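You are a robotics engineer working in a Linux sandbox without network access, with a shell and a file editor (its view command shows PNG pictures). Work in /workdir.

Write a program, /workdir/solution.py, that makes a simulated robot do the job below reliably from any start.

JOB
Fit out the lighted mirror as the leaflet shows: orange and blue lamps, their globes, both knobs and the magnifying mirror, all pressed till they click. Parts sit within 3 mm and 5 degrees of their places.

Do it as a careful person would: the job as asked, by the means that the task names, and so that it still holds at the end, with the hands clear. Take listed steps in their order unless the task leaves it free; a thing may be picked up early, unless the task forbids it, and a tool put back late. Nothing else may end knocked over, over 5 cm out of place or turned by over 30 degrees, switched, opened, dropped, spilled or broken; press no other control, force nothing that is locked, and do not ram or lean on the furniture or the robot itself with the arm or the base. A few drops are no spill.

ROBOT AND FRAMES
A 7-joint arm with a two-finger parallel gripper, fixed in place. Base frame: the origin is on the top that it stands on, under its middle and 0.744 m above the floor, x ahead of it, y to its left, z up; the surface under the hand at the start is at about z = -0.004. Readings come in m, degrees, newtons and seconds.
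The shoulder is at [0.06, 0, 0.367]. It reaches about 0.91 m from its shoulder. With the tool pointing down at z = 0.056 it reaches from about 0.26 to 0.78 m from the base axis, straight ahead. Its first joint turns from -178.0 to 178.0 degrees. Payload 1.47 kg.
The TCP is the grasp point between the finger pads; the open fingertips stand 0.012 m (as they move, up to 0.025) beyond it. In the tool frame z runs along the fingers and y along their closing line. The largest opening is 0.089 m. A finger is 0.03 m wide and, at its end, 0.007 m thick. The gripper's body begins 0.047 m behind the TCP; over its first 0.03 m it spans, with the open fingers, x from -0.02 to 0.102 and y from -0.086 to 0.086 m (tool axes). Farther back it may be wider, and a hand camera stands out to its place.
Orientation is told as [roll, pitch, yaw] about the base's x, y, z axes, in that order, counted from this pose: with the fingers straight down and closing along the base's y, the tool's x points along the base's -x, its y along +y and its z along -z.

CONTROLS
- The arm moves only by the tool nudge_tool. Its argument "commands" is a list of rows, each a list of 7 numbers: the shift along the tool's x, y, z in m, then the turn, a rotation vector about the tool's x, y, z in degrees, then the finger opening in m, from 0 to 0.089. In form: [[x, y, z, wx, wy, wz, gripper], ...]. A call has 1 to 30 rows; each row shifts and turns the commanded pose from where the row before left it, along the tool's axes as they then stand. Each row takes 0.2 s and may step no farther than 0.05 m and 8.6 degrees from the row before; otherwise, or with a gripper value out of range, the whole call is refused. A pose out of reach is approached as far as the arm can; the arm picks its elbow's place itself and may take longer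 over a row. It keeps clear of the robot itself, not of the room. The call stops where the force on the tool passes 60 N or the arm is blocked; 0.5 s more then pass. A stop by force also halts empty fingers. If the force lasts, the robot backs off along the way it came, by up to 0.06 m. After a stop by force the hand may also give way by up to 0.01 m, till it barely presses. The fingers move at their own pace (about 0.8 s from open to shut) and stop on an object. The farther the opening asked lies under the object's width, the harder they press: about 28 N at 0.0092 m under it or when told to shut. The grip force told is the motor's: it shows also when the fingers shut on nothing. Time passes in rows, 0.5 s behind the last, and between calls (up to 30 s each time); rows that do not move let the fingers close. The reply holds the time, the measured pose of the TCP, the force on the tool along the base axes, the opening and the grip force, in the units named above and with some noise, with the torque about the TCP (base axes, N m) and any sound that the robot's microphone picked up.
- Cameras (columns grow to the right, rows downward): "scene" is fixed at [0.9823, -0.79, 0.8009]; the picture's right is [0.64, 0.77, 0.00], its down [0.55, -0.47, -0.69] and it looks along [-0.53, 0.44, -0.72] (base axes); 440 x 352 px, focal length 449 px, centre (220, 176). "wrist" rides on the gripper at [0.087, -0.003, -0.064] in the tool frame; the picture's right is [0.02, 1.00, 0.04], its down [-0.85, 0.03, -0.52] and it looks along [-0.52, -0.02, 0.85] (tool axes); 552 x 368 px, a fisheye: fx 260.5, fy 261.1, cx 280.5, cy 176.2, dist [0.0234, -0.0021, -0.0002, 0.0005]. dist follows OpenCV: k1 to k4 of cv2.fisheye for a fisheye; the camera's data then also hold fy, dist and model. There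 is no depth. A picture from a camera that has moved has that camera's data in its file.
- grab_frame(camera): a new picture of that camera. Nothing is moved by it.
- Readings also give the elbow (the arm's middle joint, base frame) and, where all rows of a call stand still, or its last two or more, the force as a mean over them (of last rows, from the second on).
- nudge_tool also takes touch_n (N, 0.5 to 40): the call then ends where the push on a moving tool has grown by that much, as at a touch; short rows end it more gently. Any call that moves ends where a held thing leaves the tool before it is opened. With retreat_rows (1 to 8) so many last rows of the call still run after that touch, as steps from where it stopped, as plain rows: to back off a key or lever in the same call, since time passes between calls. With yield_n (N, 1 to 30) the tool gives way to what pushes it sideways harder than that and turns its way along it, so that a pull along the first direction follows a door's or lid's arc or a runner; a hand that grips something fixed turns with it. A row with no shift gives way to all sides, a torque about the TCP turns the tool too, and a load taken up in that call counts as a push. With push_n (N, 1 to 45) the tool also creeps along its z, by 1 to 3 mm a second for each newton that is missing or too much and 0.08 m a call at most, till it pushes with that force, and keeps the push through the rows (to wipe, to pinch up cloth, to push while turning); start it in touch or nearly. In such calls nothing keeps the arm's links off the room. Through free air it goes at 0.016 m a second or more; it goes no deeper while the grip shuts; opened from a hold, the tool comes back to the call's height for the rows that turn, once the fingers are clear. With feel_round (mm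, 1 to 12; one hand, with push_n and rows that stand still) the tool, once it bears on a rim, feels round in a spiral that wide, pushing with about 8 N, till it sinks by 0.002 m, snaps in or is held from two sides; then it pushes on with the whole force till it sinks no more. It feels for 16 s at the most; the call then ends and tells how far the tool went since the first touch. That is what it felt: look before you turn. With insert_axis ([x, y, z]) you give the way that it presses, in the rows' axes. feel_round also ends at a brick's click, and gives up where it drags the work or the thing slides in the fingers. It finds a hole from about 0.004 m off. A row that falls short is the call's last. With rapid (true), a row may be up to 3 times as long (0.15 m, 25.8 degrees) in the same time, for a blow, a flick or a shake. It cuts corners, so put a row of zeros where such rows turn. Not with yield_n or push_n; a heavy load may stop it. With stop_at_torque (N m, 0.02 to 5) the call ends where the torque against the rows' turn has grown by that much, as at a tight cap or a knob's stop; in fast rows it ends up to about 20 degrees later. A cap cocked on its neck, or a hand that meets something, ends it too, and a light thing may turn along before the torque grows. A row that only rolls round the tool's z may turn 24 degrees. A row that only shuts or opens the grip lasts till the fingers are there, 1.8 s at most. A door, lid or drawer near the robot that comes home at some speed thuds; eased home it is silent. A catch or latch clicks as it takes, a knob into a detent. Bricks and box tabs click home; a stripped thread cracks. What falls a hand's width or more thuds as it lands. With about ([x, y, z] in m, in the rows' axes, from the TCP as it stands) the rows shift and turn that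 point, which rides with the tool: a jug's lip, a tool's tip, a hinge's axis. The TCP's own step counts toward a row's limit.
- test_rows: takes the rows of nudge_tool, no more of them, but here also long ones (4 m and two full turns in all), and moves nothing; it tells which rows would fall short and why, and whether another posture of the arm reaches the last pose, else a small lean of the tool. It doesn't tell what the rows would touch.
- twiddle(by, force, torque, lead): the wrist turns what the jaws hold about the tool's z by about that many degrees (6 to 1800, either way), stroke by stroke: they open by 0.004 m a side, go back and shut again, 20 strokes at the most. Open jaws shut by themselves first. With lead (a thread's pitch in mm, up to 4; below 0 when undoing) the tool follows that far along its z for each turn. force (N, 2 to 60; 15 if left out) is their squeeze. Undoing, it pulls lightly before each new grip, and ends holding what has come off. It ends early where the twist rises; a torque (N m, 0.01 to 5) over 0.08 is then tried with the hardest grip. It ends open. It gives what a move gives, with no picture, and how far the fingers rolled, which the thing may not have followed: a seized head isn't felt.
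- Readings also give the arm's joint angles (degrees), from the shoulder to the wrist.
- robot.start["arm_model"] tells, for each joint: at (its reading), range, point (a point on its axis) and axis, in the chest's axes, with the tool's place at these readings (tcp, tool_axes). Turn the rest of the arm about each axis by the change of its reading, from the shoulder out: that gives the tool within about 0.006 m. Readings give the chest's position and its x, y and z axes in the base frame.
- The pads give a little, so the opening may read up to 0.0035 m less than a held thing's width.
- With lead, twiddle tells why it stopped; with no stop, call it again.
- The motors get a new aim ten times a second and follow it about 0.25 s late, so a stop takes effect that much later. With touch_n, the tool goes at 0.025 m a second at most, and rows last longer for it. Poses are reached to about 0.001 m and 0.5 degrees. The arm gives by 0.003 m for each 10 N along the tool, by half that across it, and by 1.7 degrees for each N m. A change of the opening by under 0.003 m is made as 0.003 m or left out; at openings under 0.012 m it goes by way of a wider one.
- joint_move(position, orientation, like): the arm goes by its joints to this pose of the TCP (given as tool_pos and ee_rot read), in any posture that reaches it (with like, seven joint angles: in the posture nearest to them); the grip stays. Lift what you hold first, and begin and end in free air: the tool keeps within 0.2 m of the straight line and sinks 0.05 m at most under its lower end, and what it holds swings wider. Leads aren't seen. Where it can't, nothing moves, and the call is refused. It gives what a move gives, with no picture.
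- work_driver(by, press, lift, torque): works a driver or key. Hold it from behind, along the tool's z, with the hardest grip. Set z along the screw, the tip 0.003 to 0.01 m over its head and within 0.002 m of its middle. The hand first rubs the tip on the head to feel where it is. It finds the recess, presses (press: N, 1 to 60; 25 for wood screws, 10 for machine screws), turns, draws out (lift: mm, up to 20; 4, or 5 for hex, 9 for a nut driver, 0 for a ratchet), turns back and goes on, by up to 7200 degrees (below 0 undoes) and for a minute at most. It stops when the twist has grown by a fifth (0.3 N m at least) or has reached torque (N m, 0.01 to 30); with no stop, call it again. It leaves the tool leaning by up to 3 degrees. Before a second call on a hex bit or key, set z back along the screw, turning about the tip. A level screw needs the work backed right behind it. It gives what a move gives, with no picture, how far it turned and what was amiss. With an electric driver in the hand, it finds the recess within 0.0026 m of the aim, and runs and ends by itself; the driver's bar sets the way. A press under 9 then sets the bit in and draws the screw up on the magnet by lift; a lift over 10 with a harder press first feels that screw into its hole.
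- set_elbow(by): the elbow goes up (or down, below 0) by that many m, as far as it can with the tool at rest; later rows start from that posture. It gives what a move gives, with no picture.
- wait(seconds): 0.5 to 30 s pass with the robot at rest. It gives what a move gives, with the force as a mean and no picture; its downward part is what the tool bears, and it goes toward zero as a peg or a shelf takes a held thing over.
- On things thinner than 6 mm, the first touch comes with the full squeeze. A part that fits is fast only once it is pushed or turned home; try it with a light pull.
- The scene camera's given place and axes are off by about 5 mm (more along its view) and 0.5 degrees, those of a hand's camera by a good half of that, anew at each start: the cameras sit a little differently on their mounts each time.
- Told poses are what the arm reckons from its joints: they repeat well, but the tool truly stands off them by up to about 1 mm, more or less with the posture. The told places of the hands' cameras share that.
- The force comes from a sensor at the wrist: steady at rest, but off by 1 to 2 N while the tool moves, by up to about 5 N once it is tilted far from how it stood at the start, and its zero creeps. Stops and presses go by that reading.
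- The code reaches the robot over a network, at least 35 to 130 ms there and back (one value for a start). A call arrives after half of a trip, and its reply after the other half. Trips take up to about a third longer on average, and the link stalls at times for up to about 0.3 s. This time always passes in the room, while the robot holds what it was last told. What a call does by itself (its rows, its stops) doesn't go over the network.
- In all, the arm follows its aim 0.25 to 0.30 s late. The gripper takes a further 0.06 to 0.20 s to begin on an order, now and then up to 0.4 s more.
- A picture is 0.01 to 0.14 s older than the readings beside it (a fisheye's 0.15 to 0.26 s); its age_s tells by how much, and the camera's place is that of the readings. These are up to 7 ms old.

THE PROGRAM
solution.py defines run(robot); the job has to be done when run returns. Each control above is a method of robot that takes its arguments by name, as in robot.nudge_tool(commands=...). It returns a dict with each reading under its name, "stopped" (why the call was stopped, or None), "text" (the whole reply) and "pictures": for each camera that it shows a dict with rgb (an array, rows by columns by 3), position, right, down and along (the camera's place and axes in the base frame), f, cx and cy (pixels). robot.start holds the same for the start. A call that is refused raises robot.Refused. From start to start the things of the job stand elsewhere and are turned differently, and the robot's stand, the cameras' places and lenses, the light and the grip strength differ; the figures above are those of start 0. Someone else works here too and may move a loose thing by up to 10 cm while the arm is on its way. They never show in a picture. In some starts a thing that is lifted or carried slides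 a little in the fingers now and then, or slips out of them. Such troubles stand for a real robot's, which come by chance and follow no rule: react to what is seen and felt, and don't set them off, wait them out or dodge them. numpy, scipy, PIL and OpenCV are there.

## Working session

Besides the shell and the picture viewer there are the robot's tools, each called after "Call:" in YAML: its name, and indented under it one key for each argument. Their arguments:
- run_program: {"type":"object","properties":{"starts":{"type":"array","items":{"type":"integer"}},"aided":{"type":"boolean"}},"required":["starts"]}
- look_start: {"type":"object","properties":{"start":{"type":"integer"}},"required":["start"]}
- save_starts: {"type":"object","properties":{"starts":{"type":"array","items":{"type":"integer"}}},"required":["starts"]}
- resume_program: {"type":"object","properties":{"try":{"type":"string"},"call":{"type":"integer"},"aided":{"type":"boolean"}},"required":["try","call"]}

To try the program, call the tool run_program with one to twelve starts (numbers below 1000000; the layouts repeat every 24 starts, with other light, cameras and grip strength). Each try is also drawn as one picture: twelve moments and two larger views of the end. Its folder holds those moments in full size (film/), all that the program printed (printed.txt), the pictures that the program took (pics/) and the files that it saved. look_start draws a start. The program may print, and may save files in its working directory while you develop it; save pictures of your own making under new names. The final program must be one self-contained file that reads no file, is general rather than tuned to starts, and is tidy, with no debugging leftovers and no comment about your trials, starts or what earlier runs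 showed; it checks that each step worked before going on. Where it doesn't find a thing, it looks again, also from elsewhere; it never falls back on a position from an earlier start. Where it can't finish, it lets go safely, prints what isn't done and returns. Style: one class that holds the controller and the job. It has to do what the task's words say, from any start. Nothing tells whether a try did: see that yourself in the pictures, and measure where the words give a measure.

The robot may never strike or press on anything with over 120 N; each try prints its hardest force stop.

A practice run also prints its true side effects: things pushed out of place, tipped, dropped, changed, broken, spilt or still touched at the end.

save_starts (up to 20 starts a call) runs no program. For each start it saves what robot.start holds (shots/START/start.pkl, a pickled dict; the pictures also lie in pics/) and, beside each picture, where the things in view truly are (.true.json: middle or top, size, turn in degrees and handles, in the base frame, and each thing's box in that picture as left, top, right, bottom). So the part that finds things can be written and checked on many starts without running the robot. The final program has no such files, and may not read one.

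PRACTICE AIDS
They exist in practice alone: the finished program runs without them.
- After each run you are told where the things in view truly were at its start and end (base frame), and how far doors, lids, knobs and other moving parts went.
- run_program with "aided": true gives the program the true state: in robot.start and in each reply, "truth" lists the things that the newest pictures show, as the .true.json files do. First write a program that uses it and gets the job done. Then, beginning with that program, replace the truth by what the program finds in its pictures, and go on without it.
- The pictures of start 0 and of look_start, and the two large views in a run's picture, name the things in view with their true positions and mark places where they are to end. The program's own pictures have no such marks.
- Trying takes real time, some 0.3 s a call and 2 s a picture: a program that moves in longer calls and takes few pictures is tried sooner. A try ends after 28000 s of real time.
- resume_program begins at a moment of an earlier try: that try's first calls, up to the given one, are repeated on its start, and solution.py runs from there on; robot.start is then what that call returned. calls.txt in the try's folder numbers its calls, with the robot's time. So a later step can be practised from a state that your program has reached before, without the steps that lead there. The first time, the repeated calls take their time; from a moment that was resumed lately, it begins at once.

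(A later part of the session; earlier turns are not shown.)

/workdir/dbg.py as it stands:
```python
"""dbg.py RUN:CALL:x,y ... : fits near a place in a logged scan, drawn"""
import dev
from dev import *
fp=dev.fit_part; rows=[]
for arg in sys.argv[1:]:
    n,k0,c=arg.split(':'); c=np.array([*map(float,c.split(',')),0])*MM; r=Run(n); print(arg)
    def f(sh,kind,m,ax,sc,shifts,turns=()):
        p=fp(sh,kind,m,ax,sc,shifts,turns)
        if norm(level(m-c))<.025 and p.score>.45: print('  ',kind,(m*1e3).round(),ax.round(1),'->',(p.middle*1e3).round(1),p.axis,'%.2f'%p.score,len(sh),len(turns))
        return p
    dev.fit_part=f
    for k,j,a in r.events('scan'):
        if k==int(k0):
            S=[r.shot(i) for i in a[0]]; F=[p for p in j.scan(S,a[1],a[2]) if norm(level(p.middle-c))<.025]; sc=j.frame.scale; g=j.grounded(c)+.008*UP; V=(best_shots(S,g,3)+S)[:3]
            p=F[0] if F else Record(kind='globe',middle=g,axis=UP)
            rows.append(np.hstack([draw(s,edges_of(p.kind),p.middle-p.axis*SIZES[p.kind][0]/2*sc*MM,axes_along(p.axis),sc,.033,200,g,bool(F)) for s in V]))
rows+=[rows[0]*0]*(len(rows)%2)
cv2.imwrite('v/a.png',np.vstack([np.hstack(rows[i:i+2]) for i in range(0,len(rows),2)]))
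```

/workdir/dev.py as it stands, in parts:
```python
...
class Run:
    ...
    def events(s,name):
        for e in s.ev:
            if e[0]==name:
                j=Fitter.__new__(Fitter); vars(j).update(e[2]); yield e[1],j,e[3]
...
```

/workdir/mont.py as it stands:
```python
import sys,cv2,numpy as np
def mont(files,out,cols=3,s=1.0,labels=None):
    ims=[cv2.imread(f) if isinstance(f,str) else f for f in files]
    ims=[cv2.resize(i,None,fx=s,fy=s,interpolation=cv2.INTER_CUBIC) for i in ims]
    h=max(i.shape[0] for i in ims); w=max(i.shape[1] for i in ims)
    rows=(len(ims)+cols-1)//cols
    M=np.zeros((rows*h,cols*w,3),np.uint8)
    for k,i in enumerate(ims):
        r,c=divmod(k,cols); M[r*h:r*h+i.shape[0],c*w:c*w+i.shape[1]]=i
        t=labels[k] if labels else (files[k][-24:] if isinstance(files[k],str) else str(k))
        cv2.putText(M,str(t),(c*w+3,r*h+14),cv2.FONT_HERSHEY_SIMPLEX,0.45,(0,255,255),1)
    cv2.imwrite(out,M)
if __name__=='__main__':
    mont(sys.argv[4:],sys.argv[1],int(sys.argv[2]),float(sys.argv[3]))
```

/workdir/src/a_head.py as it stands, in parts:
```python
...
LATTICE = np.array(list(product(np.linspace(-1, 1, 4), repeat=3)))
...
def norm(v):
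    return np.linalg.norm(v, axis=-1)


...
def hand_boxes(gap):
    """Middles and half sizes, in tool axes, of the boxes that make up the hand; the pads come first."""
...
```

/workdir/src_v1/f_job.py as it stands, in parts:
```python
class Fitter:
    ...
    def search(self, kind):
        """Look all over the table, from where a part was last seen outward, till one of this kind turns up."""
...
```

Call:
run_program:
  starts: [2,4,6,7]
  aided: true

```text
start 2: the program ran to its end; ended at 2040 s after 1369 calls; force stops 0; side effects: none; picture: runs/029_start2/film.png
truly, at the start (base frame, m): mirror frame middle [0.466, -0.336, 0.019], turned 91.0 degrees; warm lamp middle [0.369, 0.074, -0.001], turned 81.0 degrees; lamp globe middle [0.539, -0.677, 0.021], turned -106.0 degrees; cool lamp middle [0.433, -0.073, 0.007], turned -152.0 degrees; lamp globe middle [0.539, -0.513, 0.021], turned 144.0 degrees; warm lamp middle [0.61, 0.016, -0.001], turned -3.0 degrees; lamp globe middle [0.302, -0.554, 0.021], turned 158.0 degrees; cool lamp middle [0.442, -0.015, 0.007], turned 167.0 degrees; lamp globe middle [0.479, -0.549, 0.021], turned -114.0 degrees; cool lamp middle [0.366, -0.034, 0.007], turned 153.0 degrees; lamp globe middle [0.371, -0.645, 0.021], turned -80.0 degrees; warm lamp middle [0.553, -0.066, 0.007], turned 142.0 degrees; lamp globe middle [0.288, -0.477, 0.021], turned -98.0 degrees; cool lamp middle [0.435, -0.164, 0.007], turned 133.0 degrees; lamp globe middle [0.282, -0.389, 0.021], turned -48.0 degrees; warm lamp middle [0.489, -0.08, 0.007], turned -138.0 degrees
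truly, at the end (base frame, m): mirror frame middle [0.466, -0.337, 0.019], turned 91.0 degrees; lamp globe middle [0.512, -0.445, 0.049], turned -53.0 degrees; cool lamp middle [0.372, -0.302, 0.043], turned 64.0 degrees; lamp globe middle [0.443, -0.446, 0.049], turned 159.0 degrees; warm lamp middle [0.512, -0.445, 0.043], turned 110.0 degrees; lamp globe middle [0.374, -0.447, 0.049], turned 158.0 degrees; lamp globe middle [0.373, -0.375, 0.049], turned -115.0 degrees; cool lamp middle [0.373, -0.375, 0.043], turned 82.0 degrees; lamp globe middle [0.372, -0.302, 0.049], turned -6.0 degrees; warm lamp middle [0.374, -0.447, 0.043], turned 54.0 degrees; cool lamp middle [0.443, -0.446, 0.043], turned 60.0 degrees; lamp globe middle [0.44, -0.229, 0.049], turned -17.0 degrees; warm lamp middle [0.509, -0.228, 0.043], turned 67.0 degrees; lamp globe middle [0.509, -0.228, 0.049], turned 99.0 degrees; dimmer knob middle [0.56, -0.419, 0.034], turned -113.0 degrees; tone knob middle [0.559, -0.355, 0.034], turned 78.0 degrees
Trouble with the globe: the part isn't where it was.
Trouble with the globe: the part doesn't go into its seat.
All parts are fitted.
calls 1369 secs 2518

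start 4: the program ran to its end; ended at 1774 s after 1231 calls; force stops 0; side effects: none; picture: runs/029_start4/film.png
truly, at the start (base frame, m): mirror frame middle [0.481, -0.314, 0.023], turned 85.0 degrees; warm lamp middle [0.384, 0.075, 0.004], turned -37.0 degrees; lamp globe middle [0.572, -0.587, 0.025], turned -64.0 degrees; cool lamp middle [0.341, -0.023, 0.011], turned 58.0 degrees; lamp globe middle [0.547, -0.525, 0.025], turned -67.0 degrees; warm lamp middle [0.424, 0.013, 0.011], turned -144.0 degrees; lamp globe middle [0.307, -0.441, 0.025], turned -40.0 degrees; cool lamp middle [0.473, 0.063, 0.004], turned 36.0 degrees; lamp globe middle [0.51, -0.617, 0.025], turned 74.0 degrees; cool lamp middle [0.505, 0.005, 0.011], turned 163.0 degrees; lamp globe middle [0.396, -0.591, 0.025], turned -5.0 degrees; warm lamp middle [0.417, -0.041, 0.011], turned 155.0 degrees; lamp globe middle [0.422, -0.491, 0.025], turned 56.0 degrees; cool lamp middle [0.569, -0.034, 0.011], turned 80.0 degrees; lamp globe middle [0.241, -0.566, 0.018], turned 86.0 degrees; warm lamp middle [0.385, 0.013, 0.011], turned 62.0 degrees
truly, at the end (base frame, m): mirror frame middle [0.481, -0.315, 0.023], turned 85.0 degrees; warm lamp middle [0.534, -0.212, 0.047], turned -110.0 degrees; lamp globe middle [0.515, -0.425, 0.053], turned -66.0 degrees; cool lamp middle [0.386, -0.342, 0.047], turned -12.0 degrees; lamp globe middle [0.447, -0.419, 0.053], turned -22.0 degrees; warm lamp middle [0.379, -0.413, 0.047], turned 83.0 degrees; lamp globe middle [0.379, -0.413, 0.053], turned -39.0 degrees; lamp globe middle [0.386, -0.342, 0.053], turned 44.0 degrees; cool lamp middle [0.447, -0.419, 0.047], turned 56.0 degrees; lamp globe middle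 [0.392, -0.27, 0.053], turned 45.0 degrees; cool lamp middle [0.392, -0.27, 0.047], turned -32.0 degrees; lamp globe middle [0.467, -0.206, 0.053], turned 132.0 degrees; warm lamp middle [0.515, -0.425, 0.047], turned 124.0 degrees; lamp globe middle [0.534, -0.212, 0.053], turned 95.0 degrees; dimmer knob middle [0.565, -0.406, 0.038], turned -118.0 degrees; tone knob middle [0.57, -0.343, 0.038], turned 140.0 degrees
Trouble with the orange lamp: the part isn't where it was.
All parts are fitted.
calls 1231 secs 2183

start 6: the program ran to its end; ended at 2056 s after 1414 calls; force stops 0; side effects: none; picture: runs/029_start6/film.png
truly, at the start (base frame, m): mirror frame middle [0.49, -0.304, 0.018], turned 106.0 degrees; warm lamp middle [0.616, 0.089, -0.001], turned -44.0 degrees; lamp globe middle [0.627, -0.586, 0.021], turned -122.0 degrees; cool lamp middle [0.377, -0.052, 0.007], turned 139.0 degrees; lamp globe middle [0.558, -0.488, 0.021], turned 48.0 degrees; warm lamp middle [0.571, -0.004, 0.007], turned 130.0 degrees; lamp globe middle [0.564, -0.564, 0.021], turned -4.0 degrees; cool lamp middle [0.617, -0.012, 0.007], turned -142.0 degrees; lamp globe middle [0.402, -0.64, 0.021], turned -169.0 degrees; cool lamp middle [0.422, -0.107, 0.007], turned 178.0 degrees; lamp globe middle [0.466, -0.59, 0.021], turned 130.0 degrees; warm lamp middle [0.427, 0.099, -0.001], turned 69.0 degrees; lamp globe middle [0.47, -0.525, 0.021], turned -64.0 degrees; cool lamp middle [0.397, 0.032, -0.001], turned -120.0 degrees; lamp globe middle [0.28, -0.59, 0.013], turned 46.0 degrees; warm lamp middle [0.362, -0.132, 0.007], turned 166.0 degrees
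truly, at the end (base frame, m): mirror frame middle [0.49, -0.304, 0.018], turned 106.0 degrees; warm lamp middle [0.502, -0.188, 0.043], turned 78.0 degrees; lamp globe middle [0.562, -0.397, 0.049], turned -152.0 degrees; cool lamp middle [0.389, -0.295, 0.043], turned -10.0 degrees; lamp globe middle [0.496, -0.416, 0.049], turned 34.0 degrees; warm lamp middle [0.429, -0.435, 0.043], turned -136.0 degrees; lamp globe middle [0.429, -0.435, 0.049], turned -33.0 degrees; cool lamp middle [0.409, -0.366, 0.043], turned -108.0 degrees; lamp globe middle [0.409, -0.366, 0.049], turned 161.0 degrees; cool lamp middle [0.496, -0.416, 0.043], turned 64.0 degrees; lamp globe middle [0.389, -0.295, 0.049], turned 85.0 degrees; warm lamp middle [0.562, -0.397, 0.043], turned 56.0 degrees; lamp globe middle [0.369, -0.226, 0.049], turned -33.0 degrees; warm lamp middle [0.369, -0.226, 0.043], turned -12.0 degrees; lamp globe middle [0.502, -0.188, 0.049], turned 160.0 degrees; dimmer knob middle [0.602, -0.36, 0.034], turned 47.0 degrees
Trouble with the orange lamp: the part isn't where it was.
Trouble with the blue lamp: the fingers didn't get down to the part.
All parts are fitted.
calls 1414 secs 2468

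start 7: the program ran to its end; ended at 1959 s after 1327 calls; force stops 0; side effects: none; picture: runs/029_start7/film.png
truly, at the start (base frame, m): mirror frame middle [0.457, -0.356, 0.017], turned 91.0 degrees; warm lamp middle [0.425, -0.008, -0.001], turned -37.0 degrees; lamp globe middle [0.266, -0.597, 0.012], turned -120.0 degrees; cool lamp middle [0.47, -0.059, 0.006], turned 53.0 degrees; lamp globe middle [0.191, -0.666, 0.012], turned -155.0 degrees; warm lamp middle [0.504, -0.163, 0.006], turned 101.0 degrees; lamp globe middle [0.375, -0.659, 0.02], turned -160.0 degrees; cool lamp middle [0.554, -0.185, 0.006], turned -113.0 degrees; lamp globe middle [0.478, -0.572, 0.02], turned 21.0 degrees; cool lamp middle [0.632, 0.01, -0.001], turned -40.0 degrees; lamp globe middle [0.544, -0.549, 0.02], turned -95.0 degrees; warm lamp middle [0.488, 0.074, -0.001], turned -50.0 degrees; lamp globe middle [0.375, -0.535, 0.02], turned 45.0 degrees; cool lamp middle [0.397, -0.048, 0.006], turned 76.0 degrees; lamp globe middle [0.3, -0.44, 0.02], turned 179.0 degrees; warm lamp middle [0.563, 0.019, -0.001], turned -73.0 degrees
truly, at the end (base frame, m): mirror frame middle [0.458, -0.357, 0.017], turned 91.0 degrees; lamp globe middle [0.501, -0.459, 0.046], turned -102.0 degrees; cool lamp middle [0.369, -0.324, 0.041], turned -34.0 degrees; lamp globe middle [0.436, -0.46, 0.046], turned -35.0 degrees; warm lamp middle [0.501, -0.459, 0.041], turned 94.0 degrees; lamp globe middle [0.371, -0.461, 0.046], turned -102.0 degrees; cool lamp middle [0.436, -0.46, 0.041], turned 94.0 degrees; lamp globe middle [0.37, -0.393, 0.046], turned 44.0 degrees; cool lamp middle [0.37, -0.393, 0.041], turned 78.0 degrees; lamp globe middle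 [0.369, -0.324, 0.046], turned -36.0 degrees; warm lamp middle [0.499, -0.254, 0.041], turned -130.0 degrees; warm lamp middle [0.371, -0.461, 0.041], turned 33.0 degrees; lamp globe middle [0.499, -0.254, 0.046], turned 97.0 degrees; dimmer knob middle [0.547, -0.435, 0.032], turned 42.0 degrees; tone knob middle [0.546, -0.375, 0.032], turned 59.0 degrees; magnifying mirror middle [0.549, -0.3, 0.034], turned -139.0 degrees
Trouble with the globe: there is no room for the fingers.
Trouble with the globe: there is no room for the fingers.
All parts are fitted.
calls 1327 secs 2365
```

View /workdir/runs/029_start2/film.png

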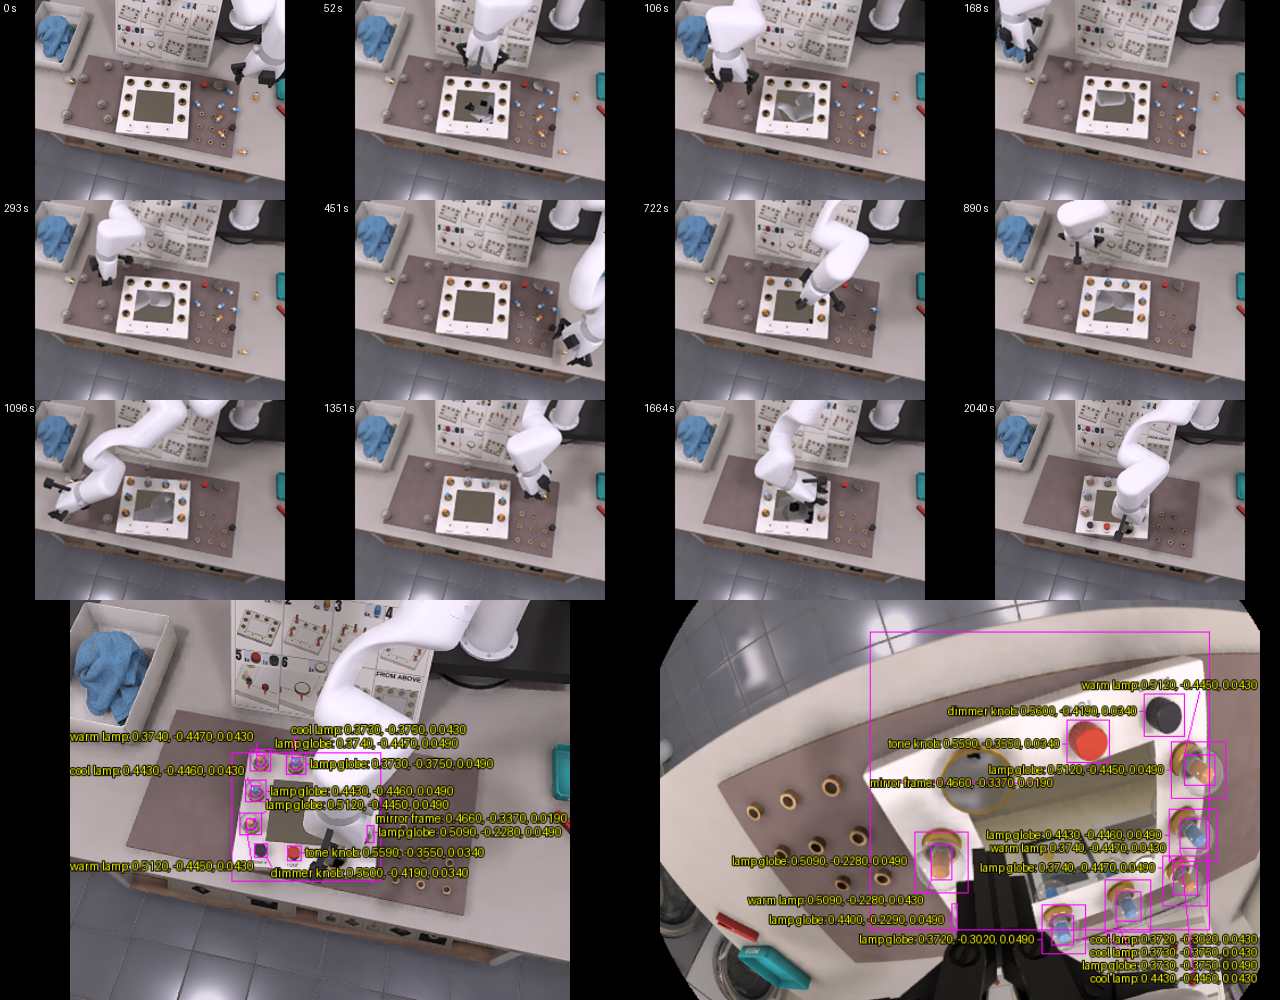

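```bash
cd /workdir; for s in 2 4 6 7; do echo $s snaps $(grep -c "heard: snap" runs/029_start$s/log.txt) pressFalse $(grep -c "< press False" runs/029_start$s/log.txt) takeFalse $(grep -c "< take False" runs/029_start$s/log.txt) refused $(grep -c REFUSED runs/029_start$s/log.txt) lay $(grep -c "> lay_down" runs/029_start$s/log.txt); grep -o "heard: .*" runs/029_start$s/log.txt | sort | uniq -c; done; python3 ins.py 029_start2 029_start4 029_start6 029_start7 | grep -v "globe.* n[01] " | cut -c1-130
```

```text
2 snaps 19 pressFalse 0 takeFalse 0 refused 0 lay 2
     19 heard: snap
4 snaps 19 pressFalse 0 takeFalse 0 refused 0 lay 0
     19 heard: snap
6 snaps 19 pressFalse 0 takeFalse 0 refused 0 lay 0
     19 heard: snap
7 snaps 19 pressFalse 0 takeFalse 0 refused 0 lay 2
     19 heard: snap
029_start2
256 orang p64 r0 true[ 0.6  0.4 -0.8] tilt2 n1 z 2.1 end [0.6 0.3 2.1]  
300 orang p65 r0 true[0.5 0.3 0.2] tilt1 n1 z 1.1 end [ 0.  -0.4  1.1]  
344 orang p64 r0 true[ 0.3 -0.1  0. ] tilt1 n1 z 0.2 end [-0.2 -0.4  0.2]  snap
384 orang p-48 r0 true[-0.7  0.9 -0.6] tilt4 n3 z 9.6 10.2 1.9 end [ 0.6 -1.3  1.9]  
434 blue  p65 r0 true[ 0.8  0.4 -0.8] tilt1 n1 z 1.7 end [ 0.  -0.   1.7]  
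477 blue  p-48 r0 true[-0.4  0.6 -0.3] tilt1 n1 z 0.3 end [ 0.5 -0.6  0.3]  snap
518 blue  p64 r0 true[-0.2 -0.4 -0.7] tilt2 n1 z 1.5 end [0.1 0.7 1.5]  
562 blue  p-54 r0 true[ 0.6 -0.5 -0.6] tilt5 n6 z 8.9 9.0 9.1 10.0 end [ 1.7 -0.3  1.9]  
825 globe p-46 r0  n24 z 38.7 38.7 38.5 38.7 end [-0.   0.4 37.8] FAIL 
921 globe p65 r0  n4 z 5.5 5.0 6.0 -1.3 end [-0.1 -0.3 -1.3]  
1093 globe p49 r0 true[-1.9  0.2  1.8] tilt10 n9 z 8.3 8.2 8.5 8.2 end [-0.6  1.8  0.3]  
1129 globe p49 r0 true[-2.  -0.5  1.7] tilt10 n5 z 8.0 7.9 7.5 8.1 end [0.4 1.6 1.4]  
1251 red k p-14 r0  n2 z 10.6 1.8 end [-0.1 -0.2  1.8]  
1300 black p0 r0  n1 z 1.6 end [-0.1 -0.9  1.6]  
1342 magni p0 r0  n3 z 9.8 11.1 1.8 end [-0.1 -0.7  1.8]  
029_start4
223 orang p65 r0 true[ 0.   1.  -0.2] tilt2 n1 z 1.3 end [-0.8  0.2  1.3]  
283 orang p65 r0 true[ 0.1 -0.7 -0.6] tilt1 n1 z 1.0 end [-0.5  0.   1. ]  snap
323 orang p64 r0 true[1.  0.3 0.4] tilt1 n1 z 1.3 end [0.4 0.2 1.3]  
367 orang p64 r0 true[0.  0.1 0.1] tilt1 n3 z 8.2 8.0 1.5 end [-0.7  0.4  1.5]  
413 blue  p65 r0 true[ 0.2 -0.2 -0.4] tilt2 n1 z 2.1 end [-0.1  0.4  2.1]  
457 blue  p-40 r0 true[ 1.  -0.4  0.1] tilt1 n2 z 7.8 0.2 end [0.4 0.1 0.2]  snap
498 blue  p65 r0 true[ 0.6  0.1 -0.9] tilt1 n7 z 9.4 9.7 10.0 9.6 end [-1.3  2.   1.9]  
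556 blue  p65 r0 true[ 0.2  0.9 -0.8] tilt1 n3 z 9.1 9.4 2.2 end [ 0.7 -0.2  2.2]  
752 globe p15 r0 true[ 1.5  0.4 -0.3] tilt0 n2 z 7.9 0.4 end [-0.4 -0.9  0.4]  
826 globe p14 r0 true[ 1.7 -0.  -0.5] tilt1 n2 z 7.9 0.3 end [-1.  -0.   0.3]  
904 globe p0 r0 true[-0.2  0.1 -0.1] tilt0 n3 z 7.0 7.7 -0.2 end [ 0.3 -0.9 -0.2]  
1110 red k p0 r0  n1 z 1.4 end [ 0.3 -0.3  1.4]  
1156 black p0 r0  n1 z 1.4 end [0.3 0.  1.4]  
1205 magni p0 r0  n3 z 10.5 10.6 1.3 end [-0.5 -0.7  1.3]  
029_start6
229 orang p-48 r0 true[-0.3  0.3 -0.4] tilt3 n8 z 9.9 10.2 10.2 9.5 end [-0.2 -0.8  0.5]  snap
287 orang p65 r0 true[ 0.3 -0.4 -1.1] tilt1 n1 z 1.5 end [0.2 0.1 1.5]  snap
329 orang p-47 r0 true[ 0.4 -0.3 -0.8] tilt1 n1 z 0.5 end [-0.   0.4  0.5]  snap
398 orang p64 r0 true[0.1 0.6 0.5] tilt1 n1 z 0.1 end [0.2 0.1 0.1]  snap
439 blue  p-47 r0 true[-0.2 -0.7 -1.5] tilt2 n1 z 1.6 end [ 0.2 -0.2  1.6]  snap
503 blue  p65 r0 true[-0.3  0.5 -0.1] tilt2 n1 z 1.2 end [-0.2 -0.3  1.2]  
546 blue  p64 r0 true[ 0.3  0.5 -1.6] tilt2 n6 z 10.0 10.2 10.6 10.6 end [-0.7 -1.2  1.2]  snap
600 blue  p64 r0 true[-0.3 -0.2 -0.8] tilt3 n2 z 8.5 1.2 end [ 0.7 -0.6  1.2]  snap
645 globe p-15 r0 true[0.2 0.4 0.6] tilt0 n3 z 6.5 6.1 -0.5 end [ 1.5  0.3 -0.5]  
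662 globe p-15 r0 true[ 0.  -0.6  0.2] tilt0 n3 z 6.8 6.0 -0.5 end [-0.1 -0.3 -0.5]  
685 globe p-14 r0 true[0.  0.3 0.4] tilt0 n3 z 6.0 6.7 0.8 end [0.7 0.4 0.8]  
828 globe p0 r0 true[-0.1  0.4 -0. ] tilt0 n2 z 6.3 1.7 end [1.  0.  1.7]  
1104 globe p-14 r0 true[-0.   0.3 -0. ] tilt0 n3 z 6.9 7.0 1.4 end [0.5 0.3 1.4]  
1151 red k p-15 r0  n2 z 9.9 1.5 end [0.1 0.4 1.5]  
1195 black p0 r0  n1 z 1.6 end [ 0.1 -0.3  1.6]  
1393 magni p0 r0  n1 z 1.6 end [-0.2 -0.6  1.6]  
029_start7
227 orang p64 r0 true[ 0.1  0.6 -0.2] tilt1 n1 z 1.5 end [-0.3  0.3  1.5]  
268 orang p65 r0 true[ 1.1 -0.1 -1. ] tilt1 n1 z 0.6 end [-0.7 -0.6  0.6]  snap
313 orang p-35 r0 true[ 0.1 -0.2 -0.5] tilt0 n1 z 0.9 end [0.8 0.1 0.9]  snap
355 orang p64 r0 true[-0.1  0.8 -0.9] tilt1 n1 z 2.1 end [-0.1 -0.6  2.1]  
395 blue  p64 r0 true[0.4 0.3 0. ] tilt1 n1 z 2.3 end [-0.3  0.2  2.3]  
438 blue  p65 r0 true[ 0.3 -0.2 -1.2] tilt1 n1 z 1.9 end [-0.2  0.6  1.9]  snap
478 blue  p64 r0 true[-0.1  0.6 -0.7] tilt1 n1 z 2.0 end [-0.4 -0.4  2. ]  
521 blue  p64 r0 true[-0.1  0.2 -1.3] tilt1 n1 z 2.0 end [-0.4 -0.2  2. ]  
565 globe p0 r0 true[-0.4 -0.1 -0.7] tilt0 n3 z 6.8 7.0 0.1 end [0.1 0.6 0.1]  
589 globe p0 r0 true[-0.2  0.3  0.1] tilt1 n2 z 7.0 0.1 end [0.3 0.2 0.1]  
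1214 red k p0 r0  n1 z 1.5 end [-0.1  0.   1.5]  
1261 black p0 r0  n1 z 1.4 end [ 0.3 -0.4  1.4]  
1307 magni p0 r0  n2 z 8.8 2.9 end [0.1 0.1 2.9]  
```

```bash
cd /workdir && cat > seg.sh <<'EOF'
#!/bin/bash
# seg.sh RUN FROM TO [all] : log between calls, without the noise
awk -v a=$2 -v b=$3 '$1>=a && $1<=b' /workdir/runs/$1/log.txt | if [ -n "$4" ]; then grep -v " shot [0-9]*$\|< approach\|< look_at"; else grep -v " shot [0-9]*$\|< approach\|< look_at\| \. joint\| \. nudge"; fi | sed -E 's/^ *([0-9]+) +[0-9]+ +/\1 /; s/ +/ /g' | cut -c1-150
EOF
chmod +x seg.sh; grep -n " ! " runs/029_start{2,4,6,7}/log.txt | sed -E 's/ +/ /g' | cut -c1-120; ./seg.sh 029_start2 760 826
```

```text
runs/029_start2/log.txt:1230: 739 1418 ! pick the part isn't where it was
runs/029_start2/log.txt:1445: 880 1668 ! set_in the part doesn't go into its seat
runs/029_start2/log.txt:1446: 880 1668 ! find_catch the part doesn't go into its seat
runs/029_start2/log.txt:1447: 880 1668 ! fasten the part doesn't go into its seat
runs/029_start4/log.txt:383: 259 530 ! pick the part isn't where it was
runs/029_start6/log.txt:554: 365 675 ! pick the part isn't where it was
runs/029_start6/log.txt:758: 478 851 ! take the fingers didn't get down to the part
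runs/029_start6/log.txt:759: 478 851 ! pick the fingers didn't get down to the part
runs/029_start7/log.txt:1611: 959 1759 ! pick there is no room for the fingers
runs/029_start7/log.txt:1747:1036 1893 ! pick there is no room for the fingers
761 fit fit_part [-1. -1. -0.2] 0.0deg s0.70
761 fit fit_part [-0.3 -0.1 0. ] 0.0deg s0.81
761 > take [ 371.8 -644.6 36.9] arr globe@[ 0. 0. 15.2] ax[ 0 0 -100] s0.00 l0.00
766 < take True
766 < pick True
766 > fasten [[globe, [106, 24.2], 2]..6]
766 > find_catch [[globe, [106, 24.2], 2]..6]
766 > set_in [globe, [106, 24.2], 2]
766 > hover_over [globe, [106, 24.2], 2]
766 > approach [pose[ 440.9 -229.6 65.6] yaw-210 pitch0 roll0 gap45 cost0.5 room11.5..24]
770 fit fit_frame [-0.1 0.2 0. ] 0.0deg s0.93
770 < hover_over pose[ 440.9 -229.6 65.6] yaw-210 pitch0 roll0 gap45 cost0.5 room11.5
773 < set_in 0.00069
775 > set_in [globe, [106, -43.1], 2]
775 > hover_over [globe, [106, -43.1], 2]
775 > approach [pose[ 509.5 -228.7 65.6] yaw-210 pitch0 roll0 gap45 cost0.1 room11.5..24]
778 fit fit_frame [0.1 0.3 0. ] 0.0deg s0.93
778 < hover_over pose[ 509.5 -228.7 65.6] yaw-210 pitch0 roll0 gap45 cost0.1 room11.5
781 < set_in 0.00049
783 > set_in [globe, [35.5, 91.5], 2]
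783 > hover_over [globe, [35.5, 91.5], 2]
783 > approach [pose[ 373.4 -301.4 65.6] yaw-165 pitch0 roll0 gap45 cost0.6 room5.5..24]
787 fit fit_frame [-0.1 0.2 0. ] 0.1deg s0.95
787 < hover_over pose[ 373.4 -301.4 65.6] yaw-165 pitch0 roll0 gap45 cost0.6 room5.5
790 < set_in 0.00169
790 < find_catch [globe, [35.5, 91.5], 2]
792 > press [globe, [35.5, 91.5], 2]
792 > feel_top [ 372.3 -301.7 70.4] 0.005
793 > approach [pose[ 372.3 -301.7 94.7] yaw-165 pitch0 roll0 gap0 cost0.3 room9.4..24]
796 < feel_top 0.0716
801 < press True
801 < fasten [globe, [35.5, 91.5], 2]
801 > fit_next
801 > check_frame
801 > look_at [ 466. -336.7 25.6] 0.28 []
802 > approach [pose[ 499.6 -284.4 218.1] yaw-120 pitch-18 roll0 gap89 cost5.2 room20.0..150]
805 fit fit_frame [0.1 0.3 0. ] 0.0deg s0.93
805 > pick [globe, [106, 24.2], 2]
805 > locate globe
805 > look_at [ 381.1 -709. 13.2] 0.18 [[0, 0.11], [-0.05, -0.055]]
805 > approach [pose[ 346. -665.7 124.9] yaw-120 pitch-18 roll0 gap89 cost5.5 room20.0..40]
814 > scan [shot808, shot811, shot814] [ 381.1 -709. 13.2] 0.11
814 globe@[ 381.5 -706. 15.6] ax[ -8 -37 92] s0.76 l0.00
814 < locate [globe@[ 381.5 -706. 15.6] ax[ -8 -37 92] s0.76 l0.00, [shot808, shot811, shot814]]
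815 > approach [pose[ 379.5 -701. 34.7] yaw-88 pitch-24 roll5 gap49 cost0.9 room4.0]
820 fit fit_part [ 2.4 -0.2 0.5] 0.0deg s0.45
820 fit fit_part [ 0.3 -0.2 0. ] 0.0deg s0.66
820 > take [ 379.8 -701.1 34.7] arr globe@[ 3.5 0. 19.5] ax[-73 0 -69] s0.00 l0.00
825 < take True
825 < pick True
825 > fasten [[globe, [106, 24.2], 2]..5]
825 > find_catch [[globe, [106, 24.2], 2]..5]
825 > set_in [globe, [106, 24.2], 2]
825 > hover_over [globe, [106, 24.2], 2]
825 > approach [pose[ 450.9 -222.5 66.9] yaw-150 pitch-46 roll0 gap45 cost0.6 room9.8..19]
```

```bash
cd /workdir && python3 dbg.py 029_start2:814:381,-707; python3 - <<'EOF'
from dev import *
r=Run('029_start2')
for n in (808,811,814,820):
    print(n,[(t['centre'],t['tilt']) for t in r.sh[n]['truth'] if norm(np.array(t['centre'][:2])-[.381,-.707])<.03])
a=cv2.imread('v/a.png')[:,:600]
b=np.hstack([cv2.resize(cv2.imread(r.sh[n]['file']),(300,200),interpolation=cv2.INTER_AREA) for n in (808,820)])
cv2.imwrite('v/a.png',np.hstack([a,b]))
EOF
./seg.sh 029_start2 880 925 | grep -v "approach\|look_at"
```

```text
029_start2:814:381,-707
   orange lamp [ 389. -709.   -1.] [0.2 1.  0. ] -> [ 389.2 -709.3   -0.5] [0.15 0.99 0.  ] 0.48 3 1
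   orange lamp [ 387. -703.   -1.] [1. 0. 0.] -> [ 389.1 -699.    -0.5] [0.95 0.31 0.  ] 0.48 3 1
   orange lamp [ 385. -695.   -1.] [ 0.5 -0.9  0. ] -> [ 384.  -696.    -0.5] [ 0.67 -0.74  0.  ] 0.50 3 1
   orange lamp [ 384. -696.   -1.] [ 0.7 -0.7  0. ] -> [ 383.8 -698.5   -3.5] [ 0.75 -0.67  0.01] 0.50 3 2
   orange lamp [ 379. -702.   -1.] [-0.9 -0.3  0. ] -> [ 380.  -697.9   -0.5] [-1.   -0.08  0.  ] 0.57 3 1
   orange lamp [ 378. -700.   -1.] [-1.  0.  0.] -> [ 379.5 -697.9   -0.5] [-1.   -0.01  0.  ] 0.58 3 1
   orange lamp [ 369. -705.   -1.] [0.8 0.6 0. ] -> [ 373.2 -703.8   -0.5] [0.67 0.74 0.  ] 0.49 3 1
   orange lamp [ 380. -698.   -1.] [-1. -0.  0.] -> [ 381.6 -698.5   -2.3] [-0.91 -0.26 -0.32] 0.61 3 2
   globe [ 383. -698.   14.] [0. 0. 1.] -> [ 383.  -699.7   13.6] [0. 0. 1.] 0.53 3 0
   globe [ 383. -709.   11.] [-0.2 -1.   0. ] -> [ 380.1 -709.4   10.8] [-0.33 -0.95  0.  ] 0.67 3 1
   globe [ 380. -709.   11.] [-0.3 -0.9  0. ] -> [ 379.2 -711.6    8. ] [-0.32 -0.93  0.18] 0.82 3 2
   globe [ 380. -705.   14.] [0. 0. 1.] -> [ 383.  -699.7   13.6] [0. 0. 1.] 0.53 3 0
   globe [ 373. -709.   11.] [-0.8 -0.6  0. ] -> [ 380.  -709.4   10.8] [-0.33 -0.94  0.  ] 0.67 3 1
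   globe [ 380. -709.   11.] [-0.3 -0.9  0. ] -> [ 379.2 -711.6    8.1] [-0.32 -0.93  0.18] 0.82 3 2
   globe [ 385. -710.   11.] [-0.9 -0.3  0. ] -> [ 380.1 -709.4   10.8] [-0.34 -0.94  0.  ] 0.67 3 1
   globe [ 380. -709.   11.] [-0.3 -0.9  0. ] -> [ 379.2 -711.5    8. ] [-0.32 -0.93  0.19] 0.82 3 2
   globe [ 372. -708.   11.] [-0.9  0.4  0. ] -> [ 375.4 -707.3    5.7] [-0.56 -0.61  0.55] 0.53 3 2
   globe [ 382. -699.   14.] [0. 0. 1.] -> [ 383.  -699.7   13.6] [0. 0. 1.] 0.53 3 0
   globe [ 383. -709.   11.] [-0.2 -1.   0. ] -> [ 380.1 -709.4   10.8] [-0.33 -0.95  0.  ] 0.67 3 1
   globe [ 380. -709.   11.] [-0.3 -0.9  0. ] -> [ 379.5 -711.2    8.9] [-0.3  -0.92  0.27] 0.83 3 2
   globe [ 389. -699.   14.] [0. 0. 1.] -> [ 383.  -699.7   13.6] [0. 0. 1.] 0.53 3 0
   globe [ 383. -700.   14.] [0. 0. 1.] -> [ 381.5 -706.    15.6] [-0.08 -0.37  0.92] 0.76 3 2
808 []
811 []
814 []
820 []
880 ! set_in the part doesn't go into its seat
880 ! find_catch the part doesn't go into its seat
880 ! fasten the part doesn't go into its seat
880 > recover [globe, [106, 24.2], 2]
881 > lay_down [globe, [106, 24.2], 2]
886 > check_frame
890 fit fit_frame [ 0.2 -0.2 0. ] 0.1deg s0.95
890 > pick [globe, [106, 24.2], 2]
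890 > locate globe
900 > scan [shot894, shot897, shot900] [439.1 -41.4 27.2] 0.11
900 magnifier@[348.1 -84.4 11. ] ax[ 0 0 100] s0.89 l0.00
900 globe@[427.1 -50. 17.6] ax[-82 -57 1] s0.89 l0.00
909 > scan [shot903, shot906, shot909] [427.1 -50. 17.6] 0.11
909 magnifier@[347.8 -84.5 11. ] ax[ 0 0 100] s0.89 l0.00
909 globe@[427.4 -49.3 19. ] ax[-84 -55 0] s0.88 l0.00
909 < locate [globe@[427.4 -49.3 19. ] ax[-84 -55 0] s0.88 l0.00, [shot903, shot906, shot909]]
916 fit fit_part [-0.4 0.5 -0. ] 0.0deg s0.60
916 fit fit_part [-0.1 0.2 0. ] 0.0deg s0.82
916 > take [420.7 -53.4 36.2] arr globe@[ 0.1 0. 19. ] ax[ 91 0 -42] s0.00 l0.00
921 < take True
921 < pick True
921 > fasten [[globe, [106, 24.2], 2]..5]
921 > find_catch [[globe, [106, 24.2], 2]..5]
921 > set_in [globe, [106, 24.2], 2]
921 > hover_over [globe, [106, 24.2], 2]
```

View /workdir/v/a.png

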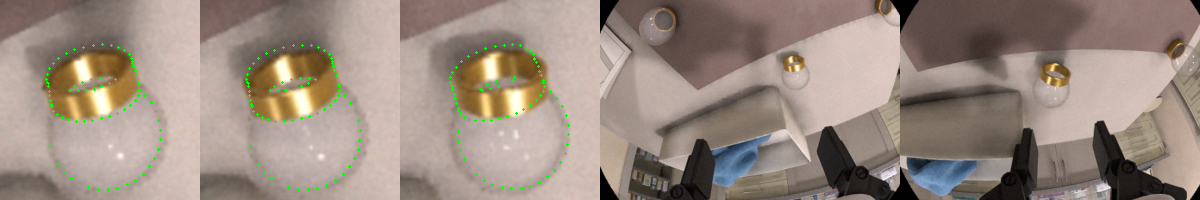

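```bash
cd /workdir && ./seg.sh 029_start6 462 503 a | grep -v "joint\|approach" | head -48; ./seg.sh 029_start6 1215 1393 | grep -v "approach\|look_at" | head -40
```

```text
463 . nudge [357.6 -15.1 109.8] F [0. 0.1 0.1] g88.8 
466 . nudge [379.4 56.6 110.7] F [-0.1 -0.2 0. ] g88.8 
468 > scan [shot462, shot465, shot468] [397.4 31.5 -1.5] 0.11
468 magnifier@[320.5 5.1 9.9] ax[ 0 1 100] s0.91 l0.00
468 black knob@[438.9 2.8 7.6] ax[ 0 0 100] s0.90 l0.00
468 blue lamp@[377.1 -51.9 6.7] ax[60 80 0] s0.85 l0.00
468 blue lamp@[397.2 31.8 -1.5] ax[ 82 -57 0] s0.84 l0.00
468 < locate [blue lamp@[397.2 31.8 -1.5] ax[ 82 -57 0] s0.84 l0.00, [shot462, shot465, shot468]]
469 . nudge [379.3 56. 110.7] F [ 0.1 -0.2 0. ] g26.8 
476 fit fit_part [-0. -1. -0.] 0.0deg s0.80
476 fit fit_part [ 0.1 -0.3 0. ] 0.0deg s0.84
476 > take [408.8 23.4 19.3] arr blue lamp@[-6.9 -0. 24.1] ax[-64 0 -77] s0.00 l0.00
477 . nudge [408.9 24. 25.5] F [-0.3 0.2 0.2] g26.8 
478 . nudge [408.9 24. 24.9] F [-0.5 0.4 0. ] g26.4 STOP
478 ! take the fingers didn't get down to the part
478 ! pick the fingers didn't get down to the part
478 > recover [blue lamp, [35.5, 91.5], 0]
479 . nudge [409. 23.5 124.2] F [-0.3 0. 0. ] g26.8 
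479 > check_frame
479 > look_at [ 490.4 -304.7 24.8] 0.28 []
480 . nudge [409.2 23.5 124.1] F [-0.3 0.1 0.2] g88.8 
484 fit fit_frame [-0.5 -0.6 0. ] 0.0deg s0.96
484 > pick [blue lamp, [35.5, 91.5], 0]
484 > locate blue lamp
484 > look_at [377.1 -51.9 6.7] 0.18 [[0, 0.11], [-0.05, -0.055]]
489 . nudge [422.7 -91.1 117.5] F [-0.1 0.2 0.3] g88.8 
492 . nudge [352.9 -69.9 118.5] F [-0.3 0.3 0.2] g88.8 
494 > scan [shot488, shot491, shot494] [377.1 -51.9 6.7] 0.11
494 magnifier@[319. 4.7 9.2] ax[ 3 2 100] s0.91 l0.00
494 blue lamp@[ 422. -107.2 6.7] ax[ -3 100 0] s0.87 l0.00
494 blue lamp@[377. -52.2 6.7] ax[57 82 0] s0.86 l0.00
494 blue lamp@[396.8 31.4 -1.5] ax[ 82 -58 0] s0.81 l0.00
494 < locate [blue lamp@[377. -52.2 6.7] ax[57 82 0] s0.86 l0.00, [shot488, shot491, shot494]]
495 . nudge [353. -69.8 118.5] F [-0.1 0.2 0.1] g26.8 
498 fit fit_part [-0.1 -0.3 0.4] 0.0deg s0.86
498 fit fit_part [-0. -0.1 0. ] 0.0deg s0.89
498 > take [385.8 -39.4 28.9] arr blue lamp@[-4.8 0. 26.7] ax[ 91 0 -42] s0.00 l0.00
499 . nudge [386.2 -39.7 36. ] F [0. 0. 0.1] g26.8 
500 . nudge [385.7 -39.5 28.6] F [ 0.1 0.3 -0.1] g26.8 
501 . nudge [385.7 -39.5 28.5] F [0.2 0.2 0. ] g13.9 
502 . nudge [385.2 -39.4 40.8] F [ 0.2 0.2 -0.3] g13.9 
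503 . nudge [385.3 -39.6 78.9] F [ 0.2 0.1 -0.2] g13.9 
503 < take True
503 < pick True
503 > fasten [[blue lamp, [35.5, 91.5], 0]]
503 > find_catch [[blue lamp, [35.5, 91.5], 0]]
503 > set_in [blue lamp, [35.5, 91.5], 0]
503 > hover_over [blue lamp, [35.5, 91.5], 0]
1218 < press True
1218 < fasten [black knob, [-81.4, -90.4], 0]
1218 > fit_next
1218 > check_frame
1222 fit fit_frame [-0.2 0. 0. ] 0.0deg s0.93
1222 > pick [magnifier, [58.4, -94.8], 0]
1222 > locate magnifier
1231 > scan [shot1225, shot1228, shot1231] [ 602. -360.1 24.8] 0.2
1231 globe@[ 478.6 -436.8 25.2] ax[-57 -78 26] s0.67 l0.00
1240 > scan [shot1234, shot1237, shot1240] [ 617.7 -268.1 -0.6] 0.2
1249 > scan [shot1243, shot1246, shot1249] [ 668.4 -445.8 -8.9] 0.2
1260 > scan [shot1254, shot1257, shot1260] [ 449.8 -316. 24.8] 0.2
1269 > scan [shot1263, shot1266, shot1269] [ 500.6 -493.8 -0.6] 0.2
1279 > scan [shot1273, shot1276, shot1279] [566.9 -90.4 -0.6] 0.2
1289 > scan [shot1283, shot1286, shot1289] [ 719.2 -623.5 -8.9] 0.2
1301 > scan [shot1295, shot1298, shot1301] [ 399.1 -138.3 -0.6] 0.2
1301 globe@[323.4 1.6 22.2] ax[-40 49 77] s0.79 l0.00
1312 > scan [shot1306, shot1309, shot1312] [ 551.4 -671.5 -8.9] 0.2
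1324 > scan [shot1318, shot1321, shot1324] [ 282. -364. -8.9] 0.2
1333 > scan [shot1327, shot1330, shot1333] [ 332.7 -541.7 -0.6] 0.2
1343 > scan [shot1337, shot1340, shot1343] [ 231.2 -186.3 -8.9] 0.2
1353 > scan [shot1347, shot1350, shot1353] [ 383.5 -719.4 -8.9] 0.2
1365 > scan [shot1359, shot1362, shot1365] [516.2 87.3 -8.9] 0.2
1374 > scan [shot1368, shot1371, shot1374] [348.3 39.4 -8.9] 0.2
1374 magnifier@[320.4 4.7 10.1] ax[ 0 0 100] s0.90 l0.00
1383 > scan [shot1377, shot1380, shot1383] [320.4 4.7 10.1] 0.11
1383 magnifier@[320.4 4.8 10.1] ax[ 0 0 100] s0.93 l0.00
1383 < locate [magnifier@[320.4 4.8 10.1] ax[ 0 0 100] s0.93 l0.00, [shot1377, shot1380, shot1383]]
1388 fit fit_part [-0.2 0.1 0.1] 0.0deg s0.90
1388 fit fit_part [-0.1 0. 0. ] 0.0deg s0.95
1388 > take [320.3 4.8 30.5] arr magnifier@[ 0. 0. 20.3] ax[ 0 0 -100] s0.00 l0.00
1393 < take True
1393 < pick True
1393 > fasten [[magnifier, [58.4, -94.8], 0]]
1393 > find_catch [[magnifier, [58.4, -94.8], 0]]
1393 > set_in [magnifier, [58.4, -94.8], 0]
1393 > hover_over [magnifier, [58.4, -94.8], 0]
```

```bash
cd /workdir && cat > t32.py <<'EOF'
import re,glob,sys,numpy as np
for f in sorted(glob.glob('runs/%s*/log.txt'%sys.argv[1])):
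    L=open(f).read().split('\n'); D=[]; T=[]
    for i,l in enumerate(L):
        if '> feel_top' in l:
            top=float(re.search(r'\[([^\]]*)\]',l)[1].split()[2]); e=next(m for m in L[i:] if re.search('[<!] feel_top',m))
            if '<' in e: D.append(float(e.split()[-1])*1e3-top)
        if '> take' in l:
            z=float(re.search(r'\[([^\]]*)\]',l)[1].split()[2])
            T+=['%s:%.1f'%(m.split()[0],float(re.search(r'\[([^\]]*)\]',m)[1].split()[2])-z) for m in L[i+1:i+3] if 'STOP' in m]
    print(f[5:-8],*['%.1f'%d for d in D],'| take stops',*T)
EOF
python3 t32.py 029; grep -n "^ *478" runs/029_start6/calls.txt | cut -c1-400; python3 - <<'EOF'
from dev import *
r=Run('029_start6')
k,j,a=[e for e in r.events('scan') if e[0]==468][0]
c=r.sh[476]; R=c['R']; m,h=hand_boxes(.027); P=np.array([.4089,.024,.0249])+(m[:2,None]+h[:2,None]*LATTICE)@R.T; P=P.reshape(-1,3)
Q=(P-j.mat.pos)@j.mat.rot/j.frame.scale*1e3; print(Q[np.argsort(Q[:,2])[:8:3]], j.table, j.mat.pos)
EOF
```

```text
029_start2 -6.6 1.2 1.1 0.0 1.2 1.4 0.2 1.1 1.3 1.2 1.3 1.2 1.2 1.1 1.2 1.3 1.2 1.5 1.5 1.5 | take stops
029_start4 -2.5 1.3 0.0 1.2 1.2 1.3 -0.1 1.2 1.0 0.1 1.2 1.2 1.0 1.1 1.2 1.1 1.3 1.6 1.5 1.6 | take stops
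029_start6 -4.6 0.2 0.4 0.2 0.3 0.4 1.3 0.2 0.2 1.6 1.6 1.3 1.4 1.3 1.5 0.2 1.2 2.0 2.1 1.9 | take stops 395:-0.3 478:5.6
029_start7 10.6 1.2 0.2 0.0 1.4 1.1 0.0 1.1 1.4 1.3 1.1 1.2 1.2 1.1 1.2 1.2 1.2 1.7 1.6 1.6 | take stops
478:478 639.5 s nudge_tool
[[329.51  69.55  -1.85]
 [334.85  65.32  -1.84]
 [359.01  46.15  -1.81]] -0.008860110016268088 [ 0.48 -0.32 -0.  ]
```

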